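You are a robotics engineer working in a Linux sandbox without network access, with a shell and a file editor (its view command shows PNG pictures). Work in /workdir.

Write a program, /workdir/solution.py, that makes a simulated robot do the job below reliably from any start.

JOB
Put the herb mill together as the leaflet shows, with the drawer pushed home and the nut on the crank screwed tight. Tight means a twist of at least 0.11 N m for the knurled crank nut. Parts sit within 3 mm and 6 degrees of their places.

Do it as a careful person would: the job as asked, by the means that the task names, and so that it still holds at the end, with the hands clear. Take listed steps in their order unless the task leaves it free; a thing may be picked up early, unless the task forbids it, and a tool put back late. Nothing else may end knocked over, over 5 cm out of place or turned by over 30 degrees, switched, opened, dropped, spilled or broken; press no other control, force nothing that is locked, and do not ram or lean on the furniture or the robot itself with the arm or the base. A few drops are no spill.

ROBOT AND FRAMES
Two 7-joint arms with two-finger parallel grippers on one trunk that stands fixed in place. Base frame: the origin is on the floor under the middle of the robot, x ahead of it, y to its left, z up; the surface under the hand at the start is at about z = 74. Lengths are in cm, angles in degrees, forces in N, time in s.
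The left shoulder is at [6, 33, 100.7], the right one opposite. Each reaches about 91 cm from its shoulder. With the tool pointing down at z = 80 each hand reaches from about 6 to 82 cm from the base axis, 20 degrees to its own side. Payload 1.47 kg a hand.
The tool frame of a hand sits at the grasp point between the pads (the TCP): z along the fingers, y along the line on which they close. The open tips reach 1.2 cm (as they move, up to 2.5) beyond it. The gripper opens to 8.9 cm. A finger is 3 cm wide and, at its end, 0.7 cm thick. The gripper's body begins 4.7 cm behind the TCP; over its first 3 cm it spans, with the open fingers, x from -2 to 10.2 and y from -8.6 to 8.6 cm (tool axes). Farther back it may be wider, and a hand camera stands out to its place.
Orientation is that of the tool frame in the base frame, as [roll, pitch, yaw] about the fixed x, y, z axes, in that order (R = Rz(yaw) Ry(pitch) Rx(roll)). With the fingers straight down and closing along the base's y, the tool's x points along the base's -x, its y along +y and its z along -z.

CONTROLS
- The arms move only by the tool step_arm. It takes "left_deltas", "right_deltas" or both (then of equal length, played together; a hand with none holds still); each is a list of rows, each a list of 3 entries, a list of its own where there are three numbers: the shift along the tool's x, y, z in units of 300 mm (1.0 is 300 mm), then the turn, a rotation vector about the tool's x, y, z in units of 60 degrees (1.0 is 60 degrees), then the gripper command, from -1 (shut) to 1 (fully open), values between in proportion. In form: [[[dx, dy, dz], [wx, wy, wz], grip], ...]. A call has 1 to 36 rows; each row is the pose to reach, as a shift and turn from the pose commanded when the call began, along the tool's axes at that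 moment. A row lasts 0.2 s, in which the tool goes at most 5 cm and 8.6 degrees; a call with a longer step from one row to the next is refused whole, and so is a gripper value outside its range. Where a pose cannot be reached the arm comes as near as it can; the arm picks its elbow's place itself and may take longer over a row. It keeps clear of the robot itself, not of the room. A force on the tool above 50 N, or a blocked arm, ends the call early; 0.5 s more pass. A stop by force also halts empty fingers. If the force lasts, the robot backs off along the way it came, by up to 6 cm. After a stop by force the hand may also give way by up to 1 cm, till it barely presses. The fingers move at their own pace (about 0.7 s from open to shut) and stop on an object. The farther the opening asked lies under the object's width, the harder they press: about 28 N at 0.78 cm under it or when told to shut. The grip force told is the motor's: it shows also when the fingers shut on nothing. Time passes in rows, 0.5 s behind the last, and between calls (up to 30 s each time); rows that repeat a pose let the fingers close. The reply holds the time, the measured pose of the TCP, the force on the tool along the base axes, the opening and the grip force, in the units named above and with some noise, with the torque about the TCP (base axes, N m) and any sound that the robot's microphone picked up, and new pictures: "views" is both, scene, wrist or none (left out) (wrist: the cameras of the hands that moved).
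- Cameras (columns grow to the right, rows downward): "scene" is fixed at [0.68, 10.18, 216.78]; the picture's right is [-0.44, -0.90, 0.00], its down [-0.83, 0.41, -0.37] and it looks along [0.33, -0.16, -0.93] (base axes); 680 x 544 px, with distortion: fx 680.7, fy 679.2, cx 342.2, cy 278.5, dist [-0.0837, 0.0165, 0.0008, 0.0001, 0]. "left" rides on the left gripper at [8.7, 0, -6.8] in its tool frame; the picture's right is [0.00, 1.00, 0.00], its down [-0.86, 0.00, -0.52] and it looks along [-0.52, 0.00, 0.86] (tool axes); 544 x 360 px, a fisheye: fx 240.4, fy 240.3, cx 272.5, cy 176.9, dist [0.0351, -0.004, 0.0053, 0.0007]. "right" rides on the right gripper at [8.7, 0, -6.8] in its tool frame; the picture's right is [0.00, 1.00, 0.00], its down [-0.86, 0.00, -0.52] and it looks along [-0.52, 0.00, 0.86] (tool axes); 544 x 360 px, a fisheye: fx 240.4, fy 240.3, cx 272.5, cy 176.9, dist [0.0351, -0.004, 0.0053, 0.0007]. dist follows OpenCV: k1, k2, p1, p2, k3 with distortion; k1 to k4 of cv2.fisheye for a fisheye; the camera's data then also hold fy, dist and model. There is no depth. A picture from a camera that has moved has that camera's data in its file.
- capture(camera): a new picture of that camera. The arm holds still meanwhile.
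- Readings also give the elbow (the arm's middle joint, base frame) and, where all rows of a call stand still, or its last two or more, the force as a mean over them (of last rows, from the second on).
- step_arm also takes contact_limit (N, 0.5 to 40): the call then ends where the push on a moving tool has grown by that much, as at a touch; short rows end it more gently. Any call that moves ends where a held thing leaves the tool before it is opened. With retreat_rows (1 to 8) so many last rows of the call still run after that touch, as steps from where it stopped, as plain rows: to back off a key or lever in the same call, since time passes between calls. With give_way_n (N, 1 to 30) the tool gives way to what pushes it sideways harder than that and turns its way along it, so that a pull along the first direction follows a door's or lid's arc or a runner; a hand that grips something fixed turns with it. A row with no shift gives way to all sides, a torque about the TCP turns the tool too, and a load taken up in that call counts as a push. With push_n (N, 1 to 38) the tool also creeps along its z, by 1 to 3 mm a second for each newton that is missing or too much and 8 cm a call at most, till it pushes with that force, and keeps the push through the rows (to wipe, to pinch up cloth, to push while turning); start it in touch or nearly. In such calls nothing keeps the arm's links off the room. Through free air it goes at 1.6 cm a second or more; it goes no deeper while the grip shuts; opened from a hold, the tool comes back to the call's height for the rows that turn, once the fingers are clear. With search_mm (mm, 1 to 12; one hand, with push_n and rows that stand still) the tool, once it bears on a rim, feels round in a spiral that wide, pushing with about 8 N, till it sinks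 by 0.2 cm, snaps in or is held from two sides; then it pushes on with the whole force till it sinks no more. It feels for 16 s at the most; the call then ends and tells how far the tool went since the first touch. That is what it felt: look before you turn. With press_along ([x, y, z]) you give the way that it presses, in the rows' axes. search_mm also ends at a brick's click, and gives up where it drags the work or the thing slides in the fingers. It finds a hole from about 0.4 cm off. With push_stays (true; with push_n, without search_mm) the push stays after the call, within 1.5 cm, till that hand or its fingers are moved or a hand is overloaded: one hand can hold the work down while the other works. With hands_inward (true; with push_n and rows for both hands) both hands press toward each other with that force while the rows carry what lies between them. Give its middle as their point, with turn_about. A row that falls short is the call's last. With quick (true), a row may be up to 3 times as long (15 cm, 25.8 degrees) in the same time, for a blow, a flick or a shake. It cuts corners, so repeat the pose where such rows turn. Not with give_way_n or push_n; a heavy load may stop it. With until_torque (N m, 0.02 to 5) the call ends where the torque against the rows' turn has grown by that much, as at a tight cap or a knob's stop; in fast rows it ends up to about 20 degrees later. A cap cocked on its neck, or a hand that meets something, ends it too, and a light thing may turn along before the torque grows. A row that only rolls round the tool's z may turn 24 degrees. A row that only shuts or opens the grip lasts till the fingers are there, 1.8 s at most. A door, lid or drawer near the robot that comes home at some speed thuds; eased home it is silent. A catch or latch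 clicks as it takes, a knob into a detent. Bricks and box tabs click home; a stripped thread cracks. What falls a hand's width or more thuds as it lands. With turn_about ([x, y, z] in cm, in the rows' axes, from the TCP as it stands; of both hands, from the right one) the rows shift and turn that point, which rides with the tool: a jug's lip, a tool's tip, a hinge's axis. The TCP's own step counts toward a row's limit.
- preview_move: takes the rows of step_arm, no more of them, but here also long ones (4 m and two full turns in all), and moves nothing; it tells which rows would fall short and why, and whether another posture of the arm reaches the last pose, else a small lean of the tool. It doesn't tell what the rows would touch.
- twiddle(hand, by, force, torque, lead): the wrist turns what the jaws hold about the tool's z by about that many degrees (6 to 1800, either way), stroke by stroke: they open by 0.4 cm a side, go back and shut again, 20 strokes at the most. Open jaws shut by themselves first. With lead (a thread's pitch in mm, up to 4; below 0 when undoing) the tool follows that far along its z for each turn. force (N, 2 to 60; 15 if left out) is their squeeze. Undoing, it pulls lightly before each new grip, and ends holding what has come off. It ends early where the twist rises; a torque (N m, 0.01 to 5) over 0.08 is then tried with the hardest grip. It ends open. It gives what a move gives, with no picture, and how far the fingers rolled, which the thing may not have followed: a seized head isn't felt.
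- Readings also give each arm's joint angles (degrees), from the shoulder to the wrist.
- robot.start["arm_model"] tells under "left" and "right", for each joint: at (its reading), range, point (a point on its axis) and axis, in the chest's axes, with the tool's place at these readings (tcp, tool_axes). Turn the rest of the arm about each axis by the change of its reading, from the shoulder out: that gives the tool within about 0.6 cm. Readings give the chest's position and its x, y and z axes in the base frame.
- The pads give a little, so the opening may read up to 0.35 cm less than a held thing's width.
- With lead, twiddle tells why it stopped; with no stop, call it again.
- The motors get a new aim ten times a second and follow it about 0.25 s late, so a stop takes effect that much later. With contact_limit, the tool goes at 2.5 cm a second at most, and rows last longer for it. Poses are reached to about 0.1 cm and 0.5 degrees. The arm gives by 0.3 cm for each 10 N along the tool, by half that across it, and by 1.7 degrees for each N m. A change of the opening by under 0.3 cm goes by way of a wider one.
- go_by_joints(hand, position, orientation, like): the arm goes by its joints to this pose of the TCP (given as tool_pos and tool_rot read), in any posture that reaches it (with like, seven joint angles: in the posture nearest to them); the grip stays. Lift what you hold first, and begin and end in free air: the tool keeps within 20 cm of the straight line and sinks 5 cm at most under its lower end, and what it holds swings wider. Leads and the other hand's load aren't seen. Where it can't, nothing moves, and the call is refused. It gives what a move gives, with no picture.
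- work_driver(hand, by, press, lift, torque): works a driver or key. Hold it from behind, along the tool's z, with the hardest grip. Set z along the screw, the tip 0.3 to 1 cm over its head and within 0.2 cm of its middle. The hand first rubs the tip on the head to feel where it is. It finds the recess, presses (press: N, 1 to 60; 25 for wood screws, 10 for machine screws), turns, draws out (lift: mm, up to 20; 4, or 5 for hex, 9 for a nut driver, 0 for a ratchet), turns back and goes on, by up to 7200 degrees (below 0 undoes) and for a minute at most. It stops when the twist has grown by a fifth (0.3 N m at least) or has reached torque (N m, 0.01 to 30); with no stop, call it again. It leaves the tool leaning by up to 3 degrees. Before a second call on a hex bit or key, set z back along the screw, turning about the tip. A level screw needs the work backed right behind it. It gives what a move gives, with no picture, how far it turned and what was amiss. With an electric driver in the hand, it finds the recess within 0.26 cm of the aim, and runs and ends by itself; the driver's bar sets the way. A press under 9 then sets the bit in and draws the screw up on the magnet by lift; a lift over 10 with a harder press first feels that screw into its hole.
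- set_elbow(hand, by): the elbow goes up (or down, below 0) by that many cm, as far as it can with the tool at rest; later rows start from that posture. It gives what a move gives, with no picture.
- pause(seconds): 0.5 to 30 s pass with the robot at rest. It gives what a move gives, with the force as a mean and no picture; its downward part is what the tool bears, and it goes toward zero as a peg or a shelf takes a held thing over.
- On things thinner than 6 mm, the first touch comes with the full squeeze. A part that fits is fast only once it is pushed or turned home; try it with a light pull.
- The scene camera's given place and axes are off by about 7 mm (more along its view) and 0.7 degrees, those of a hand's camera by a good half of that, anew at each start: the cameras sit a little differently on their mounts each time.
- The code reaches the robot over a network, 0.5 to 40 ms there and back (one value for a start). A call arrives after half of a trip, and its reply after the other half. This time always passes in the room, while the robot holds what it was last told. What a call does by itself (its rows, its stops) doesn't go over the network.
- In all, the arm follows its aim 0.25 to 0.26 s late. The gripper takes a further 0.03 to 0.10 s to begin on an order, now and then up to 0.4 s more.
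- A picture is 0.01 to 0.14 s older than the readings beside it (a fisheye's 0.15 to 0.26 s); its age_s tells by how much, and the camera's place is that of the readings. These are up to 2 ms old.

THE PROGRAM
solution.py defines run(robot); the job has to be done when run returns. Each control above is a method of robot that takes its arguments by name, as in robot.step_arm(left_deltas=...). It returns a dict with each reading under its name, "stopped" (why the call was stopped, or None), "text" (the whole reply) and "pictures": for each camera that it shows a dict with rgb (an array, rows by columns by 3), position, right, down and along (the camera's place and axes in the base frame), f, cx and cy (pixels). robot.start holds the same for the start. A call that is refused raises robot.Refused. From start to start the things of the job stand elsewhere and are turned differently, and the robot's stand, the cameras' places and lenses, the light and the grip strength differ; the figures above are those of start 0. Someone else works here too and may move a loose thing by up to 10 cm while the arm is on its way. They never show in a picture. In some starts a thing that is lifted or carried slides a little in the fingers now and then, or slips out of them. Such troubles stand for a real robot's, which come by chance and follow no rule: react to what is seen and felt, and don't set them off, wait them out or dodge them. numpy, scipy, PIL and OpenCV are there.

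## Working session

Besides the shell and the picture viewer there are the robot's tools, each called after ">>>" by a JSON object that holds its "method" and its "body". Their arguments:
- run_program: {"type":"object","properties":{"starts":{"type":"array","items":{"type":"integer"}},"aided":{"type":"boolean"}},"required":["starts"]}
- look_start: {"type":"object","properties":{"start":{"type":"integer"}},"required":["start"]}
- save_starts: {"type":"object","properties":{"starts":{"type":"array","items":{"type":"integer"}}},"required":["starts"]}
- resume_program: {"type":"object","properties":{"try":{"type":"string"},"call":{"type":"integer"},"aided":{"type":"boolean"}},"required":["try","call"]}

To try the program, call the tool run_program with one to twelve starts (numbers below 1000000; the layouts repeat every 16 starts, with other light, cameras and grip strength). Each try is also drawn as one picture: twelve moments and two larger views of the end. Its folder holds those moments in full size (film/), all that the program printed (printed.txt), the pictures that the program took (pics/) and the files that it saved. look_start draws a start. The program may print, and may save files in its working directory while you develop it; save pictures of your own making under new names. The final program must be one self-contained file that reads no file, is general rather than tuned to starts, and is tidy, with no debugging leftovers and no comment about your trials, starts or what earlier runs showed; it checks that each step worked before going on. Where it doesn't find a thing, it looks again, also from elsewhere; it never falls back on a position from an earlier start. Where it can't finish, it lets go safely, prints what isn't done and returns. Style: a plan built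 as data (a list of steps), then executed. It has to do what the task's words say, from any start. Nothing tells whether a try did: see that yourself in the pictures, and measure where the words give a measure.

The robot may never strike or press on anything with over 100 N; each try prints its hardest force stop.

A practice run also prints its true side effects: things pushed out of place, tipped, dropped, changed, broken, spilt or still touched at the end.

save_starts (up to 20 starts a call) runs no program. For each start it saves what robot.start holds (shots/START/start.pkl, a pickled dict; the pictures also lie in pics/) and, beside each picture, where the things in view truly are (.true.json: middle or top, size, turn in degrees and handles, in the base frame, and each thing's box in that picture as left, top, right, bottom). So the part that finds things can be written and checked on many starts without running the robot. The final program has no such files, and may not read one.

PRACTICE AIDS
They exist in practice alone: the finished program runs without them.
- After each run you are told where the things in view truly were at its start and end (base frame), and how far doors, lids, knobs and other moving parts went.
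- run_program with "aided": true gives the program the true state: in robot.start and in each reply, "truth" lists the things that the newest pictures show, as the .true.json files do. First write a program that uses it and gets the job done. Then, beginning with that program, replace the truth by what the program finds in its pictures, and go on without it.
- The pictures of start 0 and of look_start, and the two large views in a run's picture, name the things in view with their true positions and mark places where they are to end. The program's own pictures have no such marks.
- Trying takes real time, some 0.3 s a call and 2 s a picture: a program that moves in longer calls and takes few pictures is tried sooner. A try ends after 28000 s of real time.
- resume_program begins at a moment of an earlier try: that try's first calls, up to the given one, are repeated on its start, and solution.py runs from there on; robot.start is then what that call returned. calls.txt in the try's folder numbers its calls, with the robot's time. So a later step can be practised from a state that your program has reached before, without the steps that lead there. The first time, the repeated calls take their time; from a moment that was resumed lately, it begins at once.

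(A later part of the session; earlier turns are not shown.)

```bash
cd /workdir && cat src/5_scene.py src/6_planning.py
```

```text
# ---------------------------------------------------------------------------------------- scene

FLAT, FREE = (0.5, 0.5, 0, 0, 0, 5), (0.5, 0.5, 0.4, 6, 6, 5)
SEARCH_ORDER = (SPINDLE, DRAWER, HOPPER, COVER, CRANK, RING, NUT)
LABEL = np.array([[[x, -5.47, z] for x in xs for z in (7.6, 7.95, 8.3)]
                  for xs in ((-3.1, -2, -1, 1, 2, 3.1), (-4.9, -4.6, -4.3, 4.3, 4.6, 4.9))])


def is_flat(pose):
    return tilt_of(pose) < 0.1


def stamp(heights, points):
    np.maximum.at(heights, cells_of(points), points[:, 2])


def area_of(points, margin=0.0):
    """The cells of the table under the convex hull of some points."""
    area = np.zeros(GRID, np.uint8)
    cv2.fillConvexPoly(area, cv2.convexHull(np.stack(cells_of(points)[::-1], axis=-1).astype(np.int32)), 1)
    return cv2.dilate(area, disc(margin)) > 0


def label_evidence(views, body):
    """Above zero if the brass label that marks the front is on the -y face, below if that face is plain."""
    points, evidence = place(body, LABEL), 0.0
    for view in views:
        sight = origin(view.eye) - points.mean(axis=(0, 1))
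        weight = 30 * (-(sight @ body[:3, 1]) / norm(sight) - 0.2) / norm(sight)
        if weight > 0 and view.shows(points.reshape(-1, 3)).all():
            colours = view.colours(view.project(points)).mean(axis=1)
            label, beside = colours @ [1, 1, -2] / (colours.sum(axis=1) + 30)
            evidence += weight * (label - beside - 0.06)
    return evidence


class Scene:
    """What has been seen of the table and the things on it."""

    def __init__(self):
        self.poses = {}
        self.seated = {}
        self.boards = []
        self.stand = None
        self.complete = False
        self.ground = np.full(GRID, TABLE, np.float32)
        self.table = np.ones(GRID, bool)
        self.bare = np.zeros(GRID, bool)

    def pose(self, name):
        """Loose things are kept in the base frame, seated parts in the body's."""
        return self.poses[BODY] @ self.seated[name] if name in self.seated else self.poses[name]

    def seat(self, name, pose):
        self.poses.pop(name, None)
        self.seated[name] = inverse(self.poses[BODY]) @ pose

    def forget(self, name):
        self.poses.pop(name, None)
        self.seated.pop(name, None)

    def loose(self):
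        return [name for name in self.poses if name != BODY]

    def mill(self):
        return [BODY, *self.seated]

    def things(self, without=()):
        things = [(SHAPES[name], self.pose(name)) for name in [*self.poses, *self.seated] if name not in without]
        return things if self.stand is None else things + [(STAND, self.stand)]

    def heights(self, margin, without=()):
        """The top of everything on the table, widened by a margin. Parts not yet found may be anywhere."""
        heights = np.maximum(self.ground, np.float32(TABLE + (0 if self.complete else TALLEST_PART)))
        for shape, pose in self.things(without):
            stamp(heights, place(pose, shape.skin(0.2)))
        return cv2.dilate(heights, disc(margin))

    def map_table(self, views):
        """Finds the table top, the wall beside it, the leaflet and the two boards."""
        overview = Overview(views, [place(pose, shape.points) for shape, pose in self.things(self.loose())])
        foreign = overview.foreign()
        wood = cv2.morphologyEx(np.uint8(foreign < 0.3), cv2.MORPH_OPEN, disc(1))
        _, patches, sizes, _ = cv2.connectedComponentsWithStats(wood)
        if len(sizes) < 2:
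            raise Setback("the table top is not in view")
        self.bare = patches == 1 + sizes[1:, cv2.CC_STAT_AREA].argmax()
        self.table = area_of(CELLS[self.bare])
        self.ground = np.full(GRID, TABLE, np.float32)
        self.map_wall()
        self.map_leaflet(overview, foreign)
        self.map_boards(overview)

    def map_boards(self, overview):
        found = overview.search_shape(BOARD, [standing(0, 0, yaw) for yaw in range(0, 180, 3)], self.table, 2)
        self.boards = [fit(overview.views, BOARD, pose, FLAT, (4, 3, 2))[0] for score, pose in found if score > 0.5]
        for board in self.boards:
            outside = (np.abs(place(inverse(board), CELLS)) - BOARD.high)[..., :2].max(axis=-1)
            self.ground[outside < 0.1] = TABLE + BOARD_RIM
            self.ground[outside < -0.6] = TABLE + BOARD_FLOOR

    def map_wall(self):
        rows = np.flatnonzero((np.abs(CELLS[:, 0, 0] - 60) < 16) & self.table.any(axis=1))
        edge = np.polyfit(CELLS[rows, 0, 0], [CELLS[row, self.table[row], 1].max() for row in rows], 1)
        self.ground[CELLS[..., 1] > np.maximum(np.polyval(edge, CELLS[..., 0]), 56)] = TABLE + 40

    def map_leaflet(self, overview, foreign):
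        """The leaflet stands behind the work and leans back. Its foot has wood in front and at both ends."""
        chart = np.pad(2 * foreign - 1, BORDER)
        sheet = [(x, y, 0) for x in (0.5, 1.5, 3) for y in range(-20, 21, 2)]
        around = [(-x, y, 0) for x, y, _ in sheet] + [(x, y, 0) for x in (-1, 0, 1) for y in (-23, -22, 22, 23)]
        opposite = -chart

        def terms(pose):
            return [(chart, p[:2]) for p in place(pose, sheet)] + [(opposite, p[:2]) for p in place(pose, around)]

        allowed = self.table & (CELLS[..., 0] > 70)
        for score, foot in overview.search([standing(0, 0, yaw) for yaw in range(-20, 21, 2)], terms, allowed, 1):
            if score > 0.5:
                x, y, _ = np.moveaxis(place(inverse(foot), CELLS), -1, 0)
                under = (np.abs(y) < 22) & (x > -0.5)
                self.ground[under] = TABLE + np.minimum(2 * x[under] + 2, 27)

    def search_body(self, views):
        """Where the body roughly stands. Its turn is known up to quarter turns, unless it was seen before."""
        starts = [standing(0, 0, yaw) for yaw in range(0, 90, 5)]
        for score, body in Overview(views).search_shape(SHAPES[BODY], starts, self.table, 1):
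            if score > 0.24:
                before = yaw_of(self.poses.get(BODY, body))
                return body @ turn(z=90 * round(wrap(before - yaw_of(body)) / 90))
        return None

    def best_turn(self, name, views, pose, covers):
        """Turns a nearly round thing about its axis till its small features match."""
        detail, turns = DETAILS[name]
        trials = [fit(views, detail, pose @ turn(z=by), (0, 0, 0, 0, 0, 3), (2,),
                      [*covers, (SHAPES[name], pose @ turn(z=by))], pose) for by in turns]
        return max(trials, key=lambda trial: trial[1])[0]

    def measure(self, name, views, pose, slack, reaches=(5, 3, 2, 2), pivot=None, held=()):
        """Fits one thing to the views, minding what stands in front of it. Returns its pose and support."""
        covers = [(shape, at) for shape, at in [*self.things([name]), *held] if norm(origin(at) - origin(pose)) < 25]
        pivot = shift(*place(pose, SHAPES[name].middle)) if pivot is None else pivot
        return fit(views, SHAPES[name], pose, slack, reaches, covers, pivot)

    def in_plain_sight(self, name, view):
        """Whether a thing is near, seen from well above and not behind another."""
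        points, eye = place(self.pose(name), SHAPES[name].points[::5]), origin(view.eye)
        sight = eye - points.mean(axis=0)
        seen = view.shows(points)
        for shape, at in self.things([name]):
            seen &= ~shape.hides(place(inverse(at), points), place(inverse(at), eye))
        return seen.mean() > 0.7 and norm(sight) < 40 and sight[2] > 0.65 * norm(sight)

    def lay_flat(self, name, pose):
        """The pose in which a part stands on whatever is under it."""
        ground = self.ground[cells_of(place(pose, SHAPES[name].middle))] - TABLE
        floor = STAND_FLOOR if name == SPINDLE else BOARD_FLOOR if ground > 0.4 else 0
        return standing(*origin(pose)[:2], yaw_of(pose), TABLE + floor)

    def clashes(self, name, pose):
        skin = place(pose, SHAPES[name].skin(0.4))
        return any(shape.holds(place(inverse(at), skin), 0.1).mean() > 0.03
                   for shape, at in self.things([name]) if shape is not STAND or name != SPINDLE)

    def find_part(self, name, overview, hints):
        """The best match for a part anywhere on the table, as (support, pose)."""
        shape = SHAPES[name]
        yaws = range(0, 360, 8) if name in (DRAWER, CRANK) else (0,)
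        floors = (STAND_FLOOR,) if name == SPINDLE else (0, BOARD_FLOOR)
        starts = [standing(0, 0, yaw, TABLE + floor) for yaw in yaws for floor in floors]
        found = overview.search_shape(shape, starts, self.table & (self.ground < TABLE + 2), 10)
        matches = [(0.0, None)]
        for pose in hints + [pose for _, pose in found if not self.clashes(name, pose)][:4]:
            middle = place(pose, [shape.middle])
            views = [view for view in overview.views if view.shows(middle)[0]]
            views = sorted(views, key=lambda view: norm(origin(view.eye) - middle[0]))[:4]
            if views:
                pose, support = self.measure(name, views, pose, FREE, (4, 3, 2, 2))
                flat, flat_support = self.measure(name, views, self.lay_flat(name, pose), FLAT, (2, 2))
                level = tilt_of(pose) < 2.5 and abs(pose[2, 3] - flat[2, 3]) < 0.45
                matches.append((max(support, flat_support), flat if level or flat_support > support - 0.05 else pose))
        return max(matches, key=lambda match: match[0])

    def square_with_board(self):
        """The spindle's square is too small to make out. In its stand it is taken to be square with the board."""
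        x, y, z = origin(self.poses[SPINDLE])
        board = min(self.boards, key=lambda pose: norm(origin(pose) - (x, y, z)), default=np.eye(4))
        self.stand = self.poses[SPINDLE] = standing(x, y, yaw_of(board), z)

    def find_parts(self, views, least_support):
        """Finds all parts that are not on the mill anew. Returns the names of those not found."""
        earlier = {name: self.poses.pop(name) for name in self.loose()}
        overview = Overview(views, [place(pose, shape.points) for shape, pose in self.things() if shape is not STAND])
        sought = [name for name in SEARCH_ORDER if name not in self.seated]
        for name in sought:
            support, pose = self.find_part(name, overview, [earlier[name]] if name in earlier else [])
            if support > least_support:
                self.poses[name] = pose
                if name == SPINDLE and is_flat(pose):
                    self.square_with_board()
        return [name for name in sought if name not in self.poses]


# ------------------------------------------------------------------------------------- planning

HOVER, TRAVEL_MARGIN, TRAVEL_GAP = 5.0, 2.0, 2.0
MARGIN_COSTS = {1.5: 0, 0.75: 8, 0.3: 25}
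DRAWER_RELEASE = 3.9
BLOCKER_BEARINGS = (105, 95, 115, 85, 125, 75, 135)


def lift_needed(heights, tool, cloud):
    """How far a cloud of points that rides with the tool dips into the things below it."""
    points = place(tool, cloud)
    return float(np.max(heights[cells_of(points)] - points[:, 2]))


def plan_route(heights, hand, start, goal, cloud, keep_low):
    """Rows from start to goal that pass over everything, straight or in a bow round what is tall."""
    line = sweep(hand, start, goal, 3.0, 8.0)
    across = np.cross(origin(goal) - origin(start), UP)
    apart = np.abs(np.subtract.outer(range(len(line)), range(len(line))))
    routes = []
    for bow in (0, 0.2, -0.2, 0.4, -0.4):
        poses = [shift(*bow * np.sin(np.pi * i / (len(line) - 1)) * across) @ pose for i, pose in enumerate(line)]
        levels = np.array([pose[2, 3] for pose in poses])
        floors = np.full(len(poses), min(levels)) if keep_low else levels
        needs = np.maximum(levels + [lift_needed(heights, pose, cloud) + TRAVEL_GAP for pose in poses], floors)
        needs[[0, -1]] = np.maximum(needs[[0, -1]], levels[[0, -1]])
        needs = np.max(needs - 2.5 * np.maximum(apart - 1, 0), axis=1)
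        poses = [shift(z=need - level) @ pose for pose, need, level in zip(poses, needs, levels)]
        beyond = sum(norm(wrist_of(hand, pose)) > MOST_STRETCH or not reachable(hand, pose) for pose in poses)
        routes.append((10 * abs(bow) + np.mean(needs) + np.max(needs) + 3 * beyond, poses))
    poses = min(routes, key=lambda route: route[0])[1]
    stops = [start, poses[0], *poses, poses[-1], goal, goal]
    return [row for a, b in zip(stops, stops[1:]) for row in between(a, b, 4.6, 8.3)]


def aimed(target, distance, orientation):
    """The tool pose in an orientation from which the camera faces a target."""
    eye = orientation @ MOUNT
    return shift(*target - distance * eye[:3, 2] - origin(eye)) @ orientation


def plan_viewpoint(scene, hand, target, distance, subject=(), turned=0, lean=30):
    """The free pose nearest to the wish from which nothing but the subject stands before the target."""
    heights, screens = scene.heights(TRAVEL_MARGIN), scene.heights(0.5, subject)
    ahead = bearing(hand, target)
    options = product((0, 2, 4, 7, 10, 14), range(-120, 121, 30), range(0, 70, 5))
    for further, by, tipped in sorted(options, key=lambda o: 4 * o[0] + abs(o[1]) / 3 + abs(o[2] - lean)):
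        tool = aimed(target, distance + further, pointing(ahead + turned + by, leaning(tipped, ahead)))
        sight = target + np.linspace(0.12, 1, 60)[:, None] * (origin(tool @ MOUNT) - target)
        if (reachable(hand, tool) and lift_needed(screens, np.eye(4), sight) < 0
                and lift_needed(heights, tool, hand_cloud(FULL_OPENING)) < -TRAVEL_GAP):
            return tool
    raise Setback(f"the {hand} hand finds no place to look from")


@dataclass
class Grasp:
    """A part in a hand: tool is the tool's pose in the part's frame, goal the pose the part is taken to."""
    name: str
    hand: str
    grip: Grip
    tool: np.ndarray
    goal: np.ndarray = None

    def cloud(self):
        return place(inverse(self.tool), SHAPES[self.name].skin(0.4))


def grasps_of(name, fitting):
    """Each way to hold a part, as (cost, grip, the tool's pose in the part's frame)."""
    part = PARTS[name]
    leans = [lean for lean in (0, 8, 16, 24, 32, 45, 60) if lean <= (part.lean if fitting else 32)]
    for rank, grip in enumerate(part.grips[:1] if fitting else part.grips):
        heights = grip.heights[:1] if fitting else grip.heights
        for height, yaw, lean in product(heights, grip.yaws, sorted({*leans, *np.negative(leans)})):
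            tool = shift(*grip.spot, height) @ turn(z=yaw) @ turn(y=lean) @ turn(x=180) @ shift(z=-tip(grip.width))
            yield 12 * rank + abs(lean) + 15 * (height - heights[0]), grip, tool


def approach_of(name, goal, fitting):
    """The poses that a part passes on its last stretch to a goal."""
    if not fitting:
        return [goal, shift(z=HOVER) @ goal]
    part = PARTS[name]
    entry = goal @ shift(*-(part.lead_in + 1.5) * np.array(part.way))
    return [goal @ shift(y=-DRAWER_RELEASE) if name == DRAWER else goal, entry, shift(z=1.5) @ entry]


def can_deliver(hand, grip, tool, poses, heights, spare=0.0):
    return (all(reachable(hand, pose @ tool, spare) for pose in poses)
            and all(lift_needed(heights, pose @ tool, hand_cloud(grip.opening)) < -0.05 for pose in poses))


def plan_grasp(scene, name, goals, fitting):
    """The best grasp that is free both at the part and at one of the goals listed for its hand."""
    pose = scene.pose(name)
    mill = scene.mill()
    on_mill = norm((origin(pose) - origin(scene.pose(BODY)))[:2]) < 1
    own = np.zeros(GRID, np.float32)
    stamp(own, place(pose, SHAPES[name].skin(0.2)))
    around = {margin: scene.heights(margin, [name, *mill * on_mill]) for margin in MARGIN_COSTS}
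    at_goal = scene.heights(0.75, [name, *mill * fitting])
    options = []
    for hand, (cost, grip, tool) in product(goals, grasps_of(name, fitting)):
        at = pose @ tool
        if at[2, 2] < -0.5 and reachable(hand, at) and reachable(hand, shift(z=HOVER) @ at):
            cost += abs(twist(hand, at)) / 25 + norm(wrist_of(hand, at)) / 4
            options += [(cost + extra, margin, Grasp(name, hand, grip, tool)) for margin, extra in MARGIN_COSTS.items()]
    for _, margin, grasp in sorted(options, key=lambda option: option[0]):
        hand, grip, at = grasp.hand, grasp.grip, pose @ grasp.tool
        widths = grip.opening, (grip.opening + grip.width) / 2, grip.width
        if (lift_needed(own, at, hand_cloud(grip.opening)) < 0
                and all(lift_needed(around[margin], at, hand_cloud(width)) < -0.05 for width in widths)):
            for cost, goal in sorted(goals[hand], key=lambda g: g[0] + abs(twist(hand, g[1] @ grasp.tool)) / 25):
                if can_deliver(hand, grip, grasp.tool, approach_of(name, goal, fitting), at_goal):
                    grasp.goal = goal
                    return grasp
    return None


def seats_of(name, body):
    return [body @ shift(*PARTS[name].seat) @ turn(z=yaw) for yaw in PARTS[name].yaws]


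def fitters(name, body, heights, spare=0.0):
    """The hands that can fit a part with the body in a pose. The right hand screws, the left one blocks."""
    upright = [(grip, tool) for cost, grip, tool in grasps_of(name, True) if cost == 0]
    seat = seats_of(name, body)[0]
    return [hand for hand in HANDS if (name != NUT or hand == "right")
            and any(can_deliver(hand, *grasp, approach_of(name, seat, True), heights, spare) for grasp in upright)]


def plan_spots(scene, name, takers, keep_out):
    """Bare places on the table to put a part down, for each hand that might carry it, as (cost, pose)."""
    shape = SHAPES[name]
    free = scene.bare & (scene.heights(0.5, [name]) < TABLE + 0.1) & ~keep_out
    free &= norm(CELLS - origin(scene.pose(BODY))) > 19
    room = cv2.distanceTransform(np.uint8(free), cv2.DIST_L2, 5) * CELL - norm((shape.points - shape.middle)[:, :2]).max()
    ranges = {hand: norm((CELLS - SHOULDER[hand])[..., :2]) for hand in HANDS}
    handy = np.any([np.abs(ranges[hand] - 48) < 14 for hand in takers], axis=0)
    distances = norm((CELLS - place(scene.pose(name), shape.middle))[..., :2])
    spots = {}
    for hand in HANDS:
        costs = distances / 4 + 2 * np.maximum(5 - room, 0) + np.abs(ranges[hand] - 52) / 4
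        costs[(room < 2) | ~handy | (np.abs(ranges[hand] - 50) > 16)] = np.inf
        spots[hand] = []
        for _ in range(4):
            cell = np.unravel_index(costs.argmin(), GRID)
            if np.isfinite(costs[cell]):
                ahead = bearing(min(takers, key=lambda taker: ranges[taker][cell]), CELLS[cell])
                yaws = (0, 25, -25, 180, 155, -155) if name == DRAWER else range(0, 360, 30)
                spots[hand] += [(costs[cell], standing(*CELLS[cell][:2], ahead + yaw) @ shift(*-shape.middle[:2]))
                                for yaw in yaws]
                costs[norm(CELLS - CELLS[cell]) < 7] = np.inf
    return spots


def work_area(body, site):
    """The cells that the body crosses on its way to the site, and those the drawer needs in front of it."""
    base = Box(6.6, 6.6, 0).corners()
    runway = Box(5, (-19, -6), 0).corners()
    return area_of(np.vstack([place(body, base), place(site, base)]), 2) | area_of(place(site, runway), 2)


def in_the_way(scene, area, spared=()):
    return [name for name in scene.loose()
            if name not in spared and area[cells_of(place(scene.pose(name), SHAPES[name].points))].any()]


PUSH_OPENING = 6.0


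def plan_push(body, site, heights):
    """Open fingers hook behind a side or a corner of the body's top and draw it. Returns (hand, start, end)."""
    line = origin(site) - origin(body)
    yaw = heading(-line) + wrap(yaw_of(body) - heading(-line), 45)
    edge = 7.7 - PUSH_OPENING / 2 if abs(wrap(yaw - yaw_of(body), 90)) > 20 else 5.45
    start = shift(*origin(body) + (edge + 0.7) * towards(yaw) + 9 * UP) @ pointing(yaw, leaning(24, yaw)) @ shift(x=1.47)
    end = shift(*line * (1 + 1.3 / norm(line))) @ start
    poses = [shift(z=HOVER) @ start, start, end, shift(z=HOVER) @ end]
    for hand in sorted(HANDS, key=lambda hand: norm(wrist_of(hand, start))):
        if (all(reachable(hand, pose) for pose in poses)
                and all(lift_needed(heights, pose, hand_cloud(PUSH_OPENING)) < 0 for pose in between(start, end, 3, 8) + [start])):
            return hand, start, end
    return None


def plan_site(scene):
    """Where to build the mill: a place near the body at which both hands can work. Returns (site, push)."""
    body = scene.pose(BODY)
    fixed = scene.heights(0.75, [name for name in scene.poses if name != SPINDLE])
    spindle = [SPINDLE] if is_flat(scene.pose(SPINDLE)) else []

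    def workable(site, spare):
        tops = {hand: shift(*origin(site) + 26 * UP) @ pointing(bearing(hand, origin(site))) for hand in HANDS}
        return all(reachable(hand, top, spare) for hand, top in tops.items()) and fitters(DRAWER, site, fixed, spare)

    if workable(body, 0):
        return body, None
    options = []
    for x, y in product(range(42, 63, 2), range(-14, 15, 2)):
        site = standing(x, y, yaw_of(body))
        distance, takers = norm(origin(site) - origin(body)), workable(site, 2.0)
        if distance > 1.5 and takers:
            base = Box(6.6, 6.6, 0).corners()
            track = area_of(np.vstack([place(body, base), place(site, base)]), 0.5) & ~area_of(place(body, base), 0.75)
            push = plan_push(body, site, fixed)
            if push and (scene.ground[track] == TABLE).all() and scene.table[track].all():
                crowd = len(in_the_way(scene, work_area(body, site), spindle))
                handover = nearest_hand(origin(scene.pose(DRAWER))) not in takers
                options.append((distance + 6 * (crowd + handover), site, push))
    if not options:
        raise Setback("there is no place to build the mill that both hands reach")
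    return min(options, key=lambda option: option[0])[1:]
```

```bash
cd /workdir && cat src/7_job.py
```

```text
# ------------------------------------------------------------------------------------------ job

STATIONS = ((48, 42, 37), (68, 42, 34), (68, 15, 34), (48, 15, 37))
MORE_STATIONS = ((42, 28, 40), (58, 50, 34), (58, 28, 32), (78, 28, 32), (58, 13, 32))
WIGGLES = [np.zeros(3)] + [radius * towards(angle) for radius, step in ((0.13, 90), (0.27, 60)) for angle in range(0, 360, step)]
NOWHERE = np.zeros(GRID, bool)
PITCH, THREAD_START, TIGHT = 0.125, 0.82, 0.15
STROKE, CRANK_END = 170, 3.5


class Job:
    """The skills that the plan is made of. Each raises Setback when its own check fails."""

    def __init__(self, robot):
        self.robot, self.arms, self.scene = robot, Arms(robot), Scene()
        self.mounts = {hand: MOUNT for hand in HANDS}
        self.calibrated = False
        self.held = None

    # moving

    def travel(self, goals, opening=None):
        """Takes hands to poses, over whatever is in between."""
        heights, paths = self.scene.heights(TRAVEL_MARGIN), {}
        for hand, goal in goals.items():
            carrying = self.held is not None and self.held.hand == hand
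            clouds = [hand_cloud(round(self.arms.width(hand), 1))]
            if carrying:
                clouds.append(self.held.cloud())
            elif opening is not None:
                self.arms.grip[hand] = opening
                clouds.append(hand_cloud(opening))
            paths[hand] = plan_route(heights, hand, self.arms.aim[hand], goal, np.vstack(clouds), carrying)
        stopped = self.arms.play(paths)
        self.check_hold()
        if stopped:
            raise Setback(f"a move ended early: {stopped}")

    def park(self, hand):
        if norm(origin(self.arms.aim[hand]) - origin(REST[hand])) > 1:
            self.travel({hand: REST[hand]})
            self.arms.straighten(hand)

    def bring(self, hand, goal, opening=None):
        """One hand goes to work while the other keeps out of its way."""
        self.park(OTHER[hand])
        self.travel({hand: goal}, opening)

    def check_hold(self):
        if self.held and self.arms.width(self.held.hand) < 0.6 * self.held.grip.width:
            name, self.held = self.held.name, None
            raise Setback(f"the {name} slipped out of the fingers")

    def release(self, rise=HOVER):
        hand, grip = self.held.hand, self.held.grip
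        self.held = None
        self.arms.set_grip(hand, min(grip.opening, grip.width + 1.6))
        self.arms.nudge(hand, rise * UP, step=2, hold=1)

    # looking

    def shoot(self, hand):
        picture = self.robot.capture(camera=hand)["pictures"][hand]
        return View(picture, hand, self.arms.pose(hand), self.arms.width(hand), self.mounts)

    def look(self, hand, target, distance, subject, **wish):
        self.bring(hand, plan_viewpoint(self.scene, hand, target, distance, subject, **wish), FULL_OPENING)
        return self.shoot(hand)

    def tour(self, stations):
        """Both cameras look straight down on the table from a few places, mirrored left and right."""
        views, heights = [], self.scene.heights(TRAVEL_MARGIN)
        for x, y, height in stations:
            goals = {hand: aimed(np.array([x, y * SIDE[hand], TABLE]), height, pointing(0, leaning(31, 0))) for hand in HANDS}
            rises = {hand: lift_needed(heights, goal, hand_cloud(FULL_OPENING)) + TRAVEL_GAP for hand, goal in goals.items()}
            goals = {hand: shift(z=max(rises[hand], 0)) @ goal for hand, goal in goals.items() if rises[hand] < 10}
            if goals:
                self.travel(goals, FULL_OPENING)
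            views += [self.shoot(hand) for hand in goals]
        return views

    def survey(self):
        """Finds the body and all loose parts anew; what is missed is sought from other places."""
        scene, views = self.scene, []
        scene.complete = False
        for stations, least_support in ((STATIONS, 0.55), (MORE_STATIONS, 0.45)):
            for hand in HANDS:
                self.park(hand)
            views += self.tour(stations)
            scene.map_table(views)
            body = scene.search_body(views)
            missing = [BODY]
            if body is not None:
                moved = inverse(scene.poses.get(BODY, body)) @ body
                if not self.calibrated or norm(origin(moved)) > 0.7 or norm(turn_of(moved)) > 6:
                    self.study_body(body, views)
                    scene.map_table(views)
                missing = scene.find_parts(views, least_support)
            if not missing:
                scene.complete = True
                return
        raise Setback(f"not found: {', '.join(missing)}")

    def study_body(self, body, earlier=()):
        """Measures the body from all round. The first time, this also calibrates both cameras."""
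        scene, views = self.scene, list(earlier)
        scene.poses[BODY] = body
        for hand in HANDS:
            for turned, lean in ((85, 10), (0, 45), (-85, 10)):
                views.append(self.look(hand, origin(body) + 6 * UP, 22, scene.mill(), turned=turned, lean=lean))
        if self.calibrated:
            body, support = scene.measure(BODY, views, body, (1, 1, 0, 0, 0, 5), (20, 12, 8, 5, 3, 2, 2))
        else:
            self.mounts.update({hand: MOUNT for hand in HANDS})
            for chosen, reaches in ((earlier, (8, 5, 3)), (views, (8, 5, 3, 2, 2))):
                body, support = fit(chosen, SHAPES[BODY], body, (1, 1, 0, 0, 0, 5), reaches, mount_slack=6 * [0.4])
        if support < 0.45:
            raise Setback("the body does not match what the cameras see")
        scene.poses[BODY] = body
        if not self.calibrated:
            self.find_mouth(views)
            self.calibrated = True

    def find_mouth(self, views):
        """The notches of the collar give the body's x axis, and the label on its front tells which way."""
        body = self.scene.best_turn(BODY, views, self.scene.pose(BODY), [])
        body = self.scene.pose(BODY) @ turn(z=90 * round(wrap(yaw_of(body) - yaw_of(self.scene.pose(BODY))) / 90))
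        target = min((place(body, (0, y, 8)) for y in (16, -16)), key=lambda point: point[0])
        views = [*views, self.look(nearest_hand(target), target, 20, [BODY])]
        faces = [body, body @ turn(z=180)]
        evidence = [label_evidence(views, face) for face in faces]
        if abs(evidence[0] - evidence[1]) < 0.01:
            raise Setback("the front of the body cannot be made out")
        self.scene.poses[BODY] = faces[int(np.argmax(evidence))]

    def update(self, name, views, reaches=(5, 3, 2, 2)):
        """Measures a loose part again. Returns whether it is still about where it was."""
        before = self.scene.pose(name)
        pose, support = self.scene.measure(name, views, before, FLAT if is_flat(before) else FREE, reaches)
        if support < 0.45:
            return False
        if name == RING:
            pose = self.scene.best_turn(RING, views, pose, self.scene.things([RING]))
        self.scene.poses[name] = pose if name != SPINDLE else shift(*origin(pose) - origin(before)) @ before
        return True

    def glance(self, name):
        """Looks at a part and its neighbours, and surveys the table if one of them has been moved."""
        scene = self.scene
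        middle = place(scene.pose(name), SHAPES[name].middle)
        view = self.look(nearest_hand(middle), middle, 25, [name])
        others = [other for other in scene.poses if other != name and scene.in_plain_sight(other, view)]
        if not self.update(name, [view], (8, 5, 3, 2)) or any(
                scene.measure(other, [view], scene.pose(other), FREE, (3, 2))[1] < 0.33 for other in others):
            self.survey()

    def check_seat(self, name, view, seat, tolerance=0.3):
        """Measures a part on the mill and checks that it is down in its seat."""
        scene, way = self.scene, np.array(PARTS[name].way)
        slack = (*np.where(way, 0.5, 0.12), 2, 8 if name == CRANK else 2, 4)
        pose, support = scene.measure(name, [view], seat, slack, pivot=seat)
        gap = -origin(inverse(seat) @ pose) @ way
        if support < 0.35 or gap > tolerance:
            scene.forget(name)
            scene.poses[name] = pose
            raise Setback(f"the {name} is not in its seat")
        scene.seat(name, pose)
        if SPINDLE in scene.seated:
            upright = scene.pose(SPINDLE)
            pose, support = scene.measure(SPINDLE, [view], upright, (0.02, 0.02, 0.02, 1.5, 1.5, 0), pivot=upright)
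            if support > 0.3:
                scene.seat(SPINDLE, pose)

    # taking and putting

    def pick(self, name, goals, fitting):
        """Takes a part for one of the goals. Returns False if no grasp suits."""
        scene, arms = self.scene, self.arms
        for _ in range(3):
            grasp = plan_grasp(scene, name, goals, fitting)
            if grasp is None:
                return False
            hand, before = grasp.hand, scene.pose(name)
            self.bring(hand, shift(z=HOVER) @ before @ grasp.tool, grasp.grip.opening)
            if not self.update(name, [self.shoot(hand)], (8, 5, 3, 2, 2)):
                raise Setback(f"the {name} is no longer where it was")
            change = inverse(before) @ scene.pose(name)
            if norm(origin(change)) < 0.4 and norm(turn_of(change)) < 8:
                break
        else:
            raise Setback(f"the {name} cannot be pinned down")
        tool = scene.pose(name) @ grasp.tool
        arms.move(hand, shift(z=HOVER - 1) @ tool)
        if arms.move(hand, tool, step=0.5, contact_limit=5) and norm(origin(arms.pose(hand)) - origin(tool)) > 0.3:
            arms.nudge(hand, HOVER * UP)
            raise Setback(f"the fingers met something on their way to the {name}")
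        arms.home_in(hand, tool, (0, 0, tip(grasp.grip.width)))
        arms.set_grip(hand, 0)
        self.held = grasp
        if abs(arms.width(hand) - grasp.grip.width) > 0.35:
            self.release()
            raise Setback(f"the fingers missed the {name}")
        scene.forget(name)
        return True

    def check_in_hand(self):
        """Measures how the held part sits in the fingers, since it may have slid."""
        grasp = self.held
        view = self.shoot(grasp.hand)
        pose, pads = view.tool @ inverse(grasp.tool), view.tool @ shift(z=tip(grasp.grip.width) - 0.5)
        trials = [self.scene.measure(grasp.name, [view], shift(z=-sag) @ pose, (0.3, 0.03, 0.4, 0.5, 5, 0.5),
                                     (7, 4, 3, 2, 2), pads) for sag in (0, 0.5)]
        seen, support = max(trials, key=lambda trial: trial[1])
        if support < 0.4:
            raise Setback(f"the {grasp.name} has shifted in the fingers")
        grasp.tool = inverse(seen) @ view.tool
        return view

    def insert(self, seat, lead_in, way, twists=(), tolerance=0.3):
        """Feels the held part into a seat, trying a little to each side when it lands on a rim."""
        arms, hand, tool, name = self.arms, self.held.hand, self.held.tool, self.held.name
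        lever, axis, gap = place(inverse(tool), PARTS[name].nose), seat[:3, :3] @ way, lead_in
        tries = [(wiggle, 0) for wiggle in WIGGLES]
        tries[5:5] = [(WIGGLES[0], by) for by in twists]
        for (a, b, _), by in tries:
            goal = seat @ shift(*a * np.array([1, 0, 0]) + b * np.cross(way, [1, 0, 0])) @ turn(z=by) @ tool
            arms.home_in(hand, shift(*-gap * axis) @ goal, lever, axis)
            arms.move(hand, shift(*0.6 * axis) @ goal, step=0.25, contact_limit=3)
            self.check_hold()
            left = (origin(goal) - origin(arms.pose(hand))) @ axis
            if left < tolerance:
                return
            gap = min(left + 0.35, lead_in)
            arms.nudge(hand, -0.4 * axis)
        arms.nudge(hand, -(lead_in + 1 - gap) * axis, step=0.5)
        raise Setback(f"the {name} does not go in")

    def put_down(self):
        """Sets the held part down at its goal on the table, or the spindle back in its stand."""
        grasp, arms = self.held, self.arms
        self.bring(grasp.hand, shift(z=4 if grasp.name == SPINDLE else 2.2) @ grasp.goal @ grasp.tool)
        if grasp.name == SPINDLE:
            self.check_in_hand()
            self.insert(grasp.goal, 2.5, np.array([0, 0, -1]), tolerance=1)
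        else:
            arms.move(grasp.hand, shift(z=-1) @ grasp.goal @ grasp.tool, step=0.3, contact_limit=3)
        self.scene.poses[grasp.name] = grasp.goal
        self.release()

    def takers(self, name, body):
        fixed = self.scene.heights(0.75, [other for other in [*self.scene.poses, *self.scene.seated] if other != SPINDLE]
                                   + list(self.scene.seated))
        takers = fitters(name, body, fixed)
        if not takers:
            raise Setback(f"no hand reaches the place of the {name}")
        return takers

    def spots(self, name, site, keep_out):
        if name == SPINDLE:
            return {hand: [(0, self.scene.stand @ turn(z=yaw)) for yaw in ROUND] for hand in HANDS}
        return plan_spots(self.scene, name, self.takers(name, site), keep_out)

    def set_aside(self, name, site, keep_out):
        """Moves a part to a bare spot, where it stands level and is easy to take."""
        if not self.pick(name, self.spots(name, site, keep_out), fitting=False):
            raise Setback(f"no hand can take the {name}")
        self.put_down()

    def runway(self):
        body = self.scene.pose(BODY)
        return NOWHERE if DRAWER in self.scene.seated else work_area(body, body)

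    def fetch(self, name, seats):
        """Takes a part so that it can be fitted, setting it down once in between if need be."""
        scene = self.scene
        for _ in range(3):
            self.glance(name)
            goals = {hand: [(0, seat) for seat in seats()] for hand in self.takers(name, scene.pose(BODY))}
            if (is_flat(scene.pose(name)) or name == SPINDLE) and self.pick(name, goals, fitting=True):
                return
            self.set_aside(name, scene.pose(BODY), self.runway())
        raise Setback(f"the {name} cannot be taken the right way")

    def present(self):
        """Holds the part in front of its seat and measures it and the mill together. Returns the seat."""
        grasp, scene = self.held, self.scene
        self.bring(grasp.hand, approach_of(grasp.name, grasp.goal, True)[1] @ grasp.tool)
        planned, before = grasp.tool, scene.pose(BODY)
        view = self.check_in_hand()
        slide = inverse(planned) @ grasp.tool
        if norm(turn_of(slide)) > 7 or norm(origin(slide)) > 1:
            raise Setback(f"the {grasp.name} has slid in the fingers")
        held = [(SHAPES[grasp.name], view.tool @ inverse(grasp.tool))]
        body, support = scene.measure(BODY, [view], before, (0.2, 0.2, 0, 0, 0, 0.3), (4, 3, 2, 2), held=held)
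        if support < 0.35:
            raise Setback("the body is no longer where it was")
        scene.poses[BODY] = body
< truncated lines 300-305 >
...    return shift(*(top - origin(seat))[:2]) @ seat

    # the steps of the plan

    def make_room(self):
        """Brings the body to where both hands reach it and clears the table in front of its mouth."""
        scene = self.scene
        for _ in range(12):
            body = scene.pose(BODY)
            site, push = plan_site(scene)
            area = work_area(body, site)
            crowd = in_the_way(scene, area, [SPINDLE] if push else [SPINDLE, DRAWER])
            if crowd:
                self.glance(crowd[0])
                self.set_aside(crowd[0], site, area | (norm(CELLS - origin(site)) < 19))
            elif push:
                self.draw_body(site, *push)
            else:
                return
        raise Setback("the body is not yet within reach")

    def draw_body(self, site, hand, start, end):
        arms = self.arms
        self.bring(hand, shift(z=HOVER) @ start, PUSH_OPENING)
        if arms.move(hand, start, step=0.5, contact_limit=4):
            arms.nudge(hand, HOVER * UP)
            raise Setback("the fingers did not get behind the body")
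        stopped = arms.move(hand, end, step=0.6)
        back = origin(start) - origin(end)
        for goal in 2 * [shift(*2.2 * back / norm(back)) @ arms.aim[hand]]:
            arms.move(hand, goal, step=1)
        arms.nudge(hand, HOVER * UP)
        self.scene.poses[BODY] = site
        if stopped:
            raise Setback(f"drawing the body ended early: {stopped}")
        self.study_body(site)

    def slide_drawer_in(self):
        scene, arms, way = self.scene, self.arms, np.array(PARTS[DRAWER].way)
        self.make_room()
        self.fetch(DRAWER, lambda: seats_of(DRAWER, scene.pose(BODY)))
        if in_the_way(scene, self.runway(), [SPINDLE]):
            raise Setback("something lies in front of the mouth")
        seat, hand = self.present() @ shift(z=0.06), self.held.hand
        self.insert(seat @ shift(y=-8.4), 0.9, way)
        deep = seat @ shift(y=-DRAWER_RELEASE) @ self.held.tool
        for _ in range(3):
            left = (origin(deep) - origin(arms.pose(hand))) @ seat[:3, 1]
            if left > 0.5:
                arms.nudge(hand, left * seat[:3, 1], step=0.3, give_way_n=1.5, contact_limit=10)
                self.check_hold()
        left = (origin(deep) - origin(arms.pose(hand))) @ seat[:3, 1]
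        if left > 1:
            arms.nudge(hand, (left - 7) * seat[:3, 1], step=0.5, give_way_n=1.5)
            raise Setback("the drawer jams")
        scene.seat(DRAWER, seat @ shift(y=-DRAWER_RELEASE - left, z=-0.06))
        self.release()

    def push_drawer_home(self):
        """Shut fingers push on the knob till the drawer stops."""
        scene, arms = self.scene, self.arms
        body = scene.pose(BODY)
        home = seats_of(DRAWER, body)[0]
        options = [(hand, pointing(yaw_of(body) + yaw)) for hand in HANDS for yaw in (-90, 90)]
        heights, cloud = scene.heights(0.75, scene.mill()), hand_cloud(0.0)
        for hand, down in sorted(options, key=lambda option: norm(origin(arms.aim[option[0]]) - origin(home))):
            start, end = (shift(*place(pose, (0, y, 3.7))) @ down for pose, y in ((scene.pose(DRAWER), -8.3), (home, -7.55)))
            if all(reachable(hand, pose) and lift_needed(heights, pose, cloud) < 0 for pose in (start, end)):
                break
        else:
            raise Setback("no hand gets behind the knob")
        self.bring(hand, shift(z=HOVER) @ start, 0.0)
        if arms.move(hand, start, step=0.5, contact_limit=4):
            arms.nudge(hand, HOVER * UP)
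            raise Setback("the fingers did not get behind the knob")
        for limit in (8, 12):
            arms.move(hand, shift(*0.8 * body[:3, 1]) @ end, step=0.3, contact_limit=limit)
            left = (origin(end) - origin(arms.pose(hand))) @ body[:3, 1]
            if left < 0.2:
                break
        arms.nudge(hand, -1.5 * body[:3, 1])
        arms.nudge(hand, (HOVER + 2) * UP)
        scene.seat(DRAWER, home @ shift(y=-max(left, 0)))
        view = self.look(hand, place(home, (0, -7, 3)), 20, scene.mill())
        pose, support = scene.measure(DRAWER, [view], scene.pose(DRAWER), (0.1, 0.5, 0.05, 0.3, 0.3, 0.3), pivot=home)
        if support < 0.35 or origin(inverse(home) @ pose)[1] < -0.25:
            raise Setback("the drawer is not home")

    def mount(self, name):
        """Puts a part on the mill from above."""
        scene, part = self.scene, PARTS[name]
        way = np.array(part.way)
        self.fetch(name, lambda: self.crank_seats() if name == CRANK else seats_of(name, scene.pose(BODY)))
        seat, hand = self.present(), self.held.hand
        if name == COVER:
            self.insert(self.over_spindle(seat) @ shift(z=2), part.lead_in - 2, way)
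            self.insert(seat, 1.0, way)
        else:
            seat = self.over_spindle(seat) if name == CRANK else seat
            self.insert(seat, part.lead_in, way, part.twists)
        placed = self.arms.pose(hand) @ inverse(self.held.tool)
        seat = standing(*origin(placed)[:2], yaw_of(placed), seat[2, 3])
        scene.seat(name, seat)
        self.release(max(TABLE + 23 - self.arms.aim[hand][2, 3], HOVER))
        self.check_seat(name, self.shoot(hand), seat @ turn(y=8) if name == CRANK else seat)

    def crank_seats(self):
        """The crank goes on the square in any turn that leaves room for the finger that will block it."""
        body = self.scene.pose(BODY)
        seats = seats_of(CRANK, standing(*origin(body)[:2], yaw_of(self.scene.pose(SPINDLE))))
        return [seat for seat in seats if abs(wrap(yaw_of(seat) - BLOCKER_BEARINGS[0])) > 40]

    def stroke_start(self, point):
        return bearing("right", point) + 58

    def start_nut(self):
        """Sets the nut on the thread, turns it on and pulls lightly to feel that it has caught."""
        scene, arms = self.scene, self.arms
        self.fetch(NUT, lambda: seats_of(NUT, scene.pose(BODY)))
        grasp = self.held
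        grasp.goal = grasp.goal @ turn(z=self.stroke_start(origin(grasp.goal)) - yaw_of(grasp.goal @ grasp.tool))
        entry = self.over_spindle(self.present()) @ shift(z=THREAD_START)
        self.insert(entry, 0.9, np.array([0, 0, -1]), tolerance=0.2)
        for _ in range(2):
            arms.move("right", arms.aim["right"] @ turn(z=STROKE / 2), push_n=3)
        down = arms.aim["right"]
        caught = arms.nudge("right", 0.45 * UP, step=0.1, contact_limit=2)
        self.check_hold()
        if not caught:
            arms.nudge("right", 2 * UP)
            raise Setback("the nut has not caught the thread")
        arms.move("right", down)
        scene.seat(NUT, standing(*origin(down @ inverse(grasp.tool))[:2], z=entry[2, 3] - PITCH * STROKE / 360))
        self.release()

    def find_crank(self):
        """Looks down on the mill and measures where the crank points and where the nut is."""
        scene = self.scene
        view = self.look("right", origin(scene.pose(CRANK)), 19, scene.mill())
        hub = origin(scene.pose(CRANK))
        starts = [shift(*hub) @ turn(z=yaw) @ turn(y=tilt_of(scene.pose(CRANK))) for yaw in range(0, 360, 10)]
        rough = max(starts, key=lambda pose: scene.measure(CRANK, [view], pose, (0, 0, 0, 0, 3, 5), (6, 3), pose)[1])
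        pose, support = scene.measure(CRANK, [view], rough, (0.2, 0.2, 0.05, 1, 5, 5), (6, 4, 3, 2), rough)
        if support < 0.4:
            raise Setback("the crank is not to be seen on the mill")
        scene.seat(CRANK, pose)
        pose, support = scene.measure(NUT, [view], scene.pose(NUT), (0.2, 0.2, 0.05, 0, 0, 0))
        if support < 0.4:
            raise Setback("the nut is not to be seen on the spindle")
        scene.seat(NUT, pose)

    def reach_for_nut(self):
        nut, grip = origin(self.scene.pose(NUT)), PARTS[NUT].grips[0]
        tool = shift(*nut + (grip.heights[0] + tip(grip.width)) * UP) @ pointing(self.stroke_start(nut))
        self.travel({"right": shift(z=HOVER) @ tool}, grip.opening)
        if self.arms.move("right", tool, step=0.5, contact_limit=4):
            self.arms.nudge("right", HOVER * UP)
            raise Setback("the fingers met something on their way to the nut")
        self.arms.home_in("right", tool)
        return tool

    def stroke(self, tool, angle, sink, **options):
        """Takes the nut afresh at the start of the wrist's range and turns it clockwise."""
        arms, grip = self.arms, PARTS[NUT].grips[0]
        if angle_between(arms.aim["right"][:3, 0], tool[:3, 0]) > 2:
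            arms.set_grip("right", grip.width + 0.9)
            arms.move("right", tool, swing=22)
        arms.set_grip("right", 0)
        if abs(arms.width("right") - grip.width) > 0.35:
            raise Setback("the fingers missed the nut")
        return arms.move("right", shift(z=-sink) @ tool @ turn(z=angle), **options)

    def leave_nut(self):
        self.arms.set_grip("right", PARTS[NUT].grips[0].opening)
        self.arms.nudge("right", (HOVER + 2) * UP)

    def tighten_nut(self):
        """The left hand holds a finger in the way of the crank's knob while the right one screws."""
        scene, arms = self.scene, self.arms
        self.find_crank()
        axis, crank = origin(scene.pose(BODY)), yaw_of(scene.pose(CRANK))
        side = next(angle for angle in BLOCKER_BEARINGS if abs(wrap(crank - angle)) > 29)
        blocker = shift(*axis + 5.5 * towards(side) + 19.6 * UP) @ pointing(side, leaning(70, side + 180)) @ shift(z=-tip(0))
        outside = shift(*12 * towards(side) + 2 * UP) @ blocker
        self.park("right")
        self.travel({"left": outside}, 0.0)
        try:
            if arms.move("left", blocker, step=1, contact_limit=4):
                raise Setback("the left hand met something on its way to the crank")
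            tool = self.reach_for_nut()
            try:
                self.run_nut_down(tool)
            finally:
                self.leave_nut()
        finally:
            arms.nudge("left", 0.5 * towards(side - 90))
            arms.move("left", outside, step=1.5)

    def run_nut_down(self, tool):
        scene, arms = self.scene, self.arms
        seat_level = TABLE + PARTS[NUT].seat[2]
        for _ in range(22):
            sink = np.clip(scene.pose(NUT)[2, 3] - seat_level, 0, PITCH * STROKE / 360)
            stopped = self.stroke(tool, STROKE, sink, swing=22, until_torque=0.1)
            if stopped:
                break
            tool = shift(z=-sink) @ tool
            scene.seat(NUT, shift(z=-sink) @ scene.pose(NUT))
        for _ in range(3):
            stopped = arms.twiddle("right", by=720, force=15, torque=TIGHT, lead=10 * PITCH)
            if "torque asked" in str(stopped):
                return
        raise Setback("the nut does not get tight")

    def turn_crank(self):
        """Turns the crank, by the nut and in the tightening sense, to where the leaflet shows it."""
        scene = self.scene
        for _ in range(5):
            self.find_crank()
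            angle = wrap(yaw_of(scene.pose(CRANK)) - yaw_of(scene.pose(BODY)) - CRANK_END - 170) + 170
            if abs(angle) < 1.5:
                return
            tool = self.reach_for_nut()
            try:
                self.stroke(tool, min(angle, STROKE), 0, swing=8)
            finally:
                self.leave_nut()
        raise Setback("the crank does not point the right way")

    def inspect(self):
        """A last look at the finished mill."""
        scene = self.scene
        views = [self.look(hand, place(scene.pose(BODY), (0, 0, 14)), 24, scene.mill(), lean=lean)
                 for hand, lean in (("right", 5), ("left", 5))]
        for name in (HOPPER, COVER, CRANK, NUT):
            seat = seats_of(name, scene.pose(BODY))[0]
            pose, support = scene.measure(name, views, seat, (0.3, 0.3, 0.3, 3, 3, 5), pivot=seat)
            if support < 0.35 or norm(origin(pose) - origin(seat)) > 0.45:
                raise Setback(f"the {name} is not in its place")

    def clear_hands(self):
        for hand in HANDS:
            self.park(hand)

    # setbacks

    def recover(self):
        """Puts down what a hand still holds and looks at the whole table again."""
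        if self.held:
            grasp, scene = self.held, self.scene
            scene.poses[grasp.name] = self.arms.pose(grasp.hand) @ inverse(grasp.tool)
            spots = self.spots(grasp.name, scene.pose(BODY), self.runway())[grasp.hand]
            scene.forget(grasp.name)
            heights = scene.heights(0.75)
            for _, goal in sorted(spots, key=lambda spot: spot[0] + abs(twist(grasp.hand, spot[1] @ grasp.tool)) / 25):
                if can_deliver(grasp.hand, grasp.grip, grasp.tool, approach_of(grasp.name, goal, False), heights):
                    grasp.goal = goal
                    self.put_down()
                    break
            else:
                self.let_go()
        self.survey()

    def let_go(self):
        """Lowers whatever is still held until it rests on something, and opens the hand."""
        if self.held:
            hand = self.held.hand
            self.arms.nudge(hand, -30 * UP, step=0.5, contact_limit=3)
            self.release()


# ----------------------------------------------------------------------------------------- plan

@dataclass(frozen=True)
class Step:
    task: str
    skill: object
    arguments: tuple = ()


PLAN = [
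    Step("find the body and the parts", Job.survey),
    Step("slide the drawer into the body", Job.slide_drawer_in),
    Step("push the drawer home", Job.push_drawer_home),
    Step("seat the ring burr in the notches", Job.mount, (RING,)),
    Step("set the spindle through the ring", Job.mount, (SPINDLE,)),
    Step("put the hopper on", Job.mount, (HOPPER,)),
    Step("put the cover on", Job.mount, (COVER,)),
    Step("put the crank on the square", Job.mount, (CRANK,)),
    Step("start the nut on its thread", Job.start_nut),
    Step("screw the nut tight", Job.tighten_nut),
    Step("turn the crank to the side", Job.turn_crank),
    Step("check the finished mill", Job.inspect),
    Step("take the hands away", Job.clear_hands),
]
ATTEMPTS = 6


def attempt(job, step):
    """Does one step, looking again and repeating it after a setback. Returns whether it worked."""
    for count in range(ATTEMPTS):
        try:
            if count and step.skill is not Job.survey:
                job.recover()
            step.skill(job, *step.arguments)
            return True
        except (Setback, job.robot.Refused) as setback:
            print(f"{step.task}: {setback}")
    return False


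def run(robot):
    job = Job(robot)
    for index, step in enumerate(PLAN):
        if not attempt(job, step):
            print("Not done: " + "; ".join(left.task for left in PLAN[index:-1]))
            with suppress(Setback, robot.Refused):
                job.let_go()
                job.clear_hands()
            return
    print("The herb mill is put together.")
```

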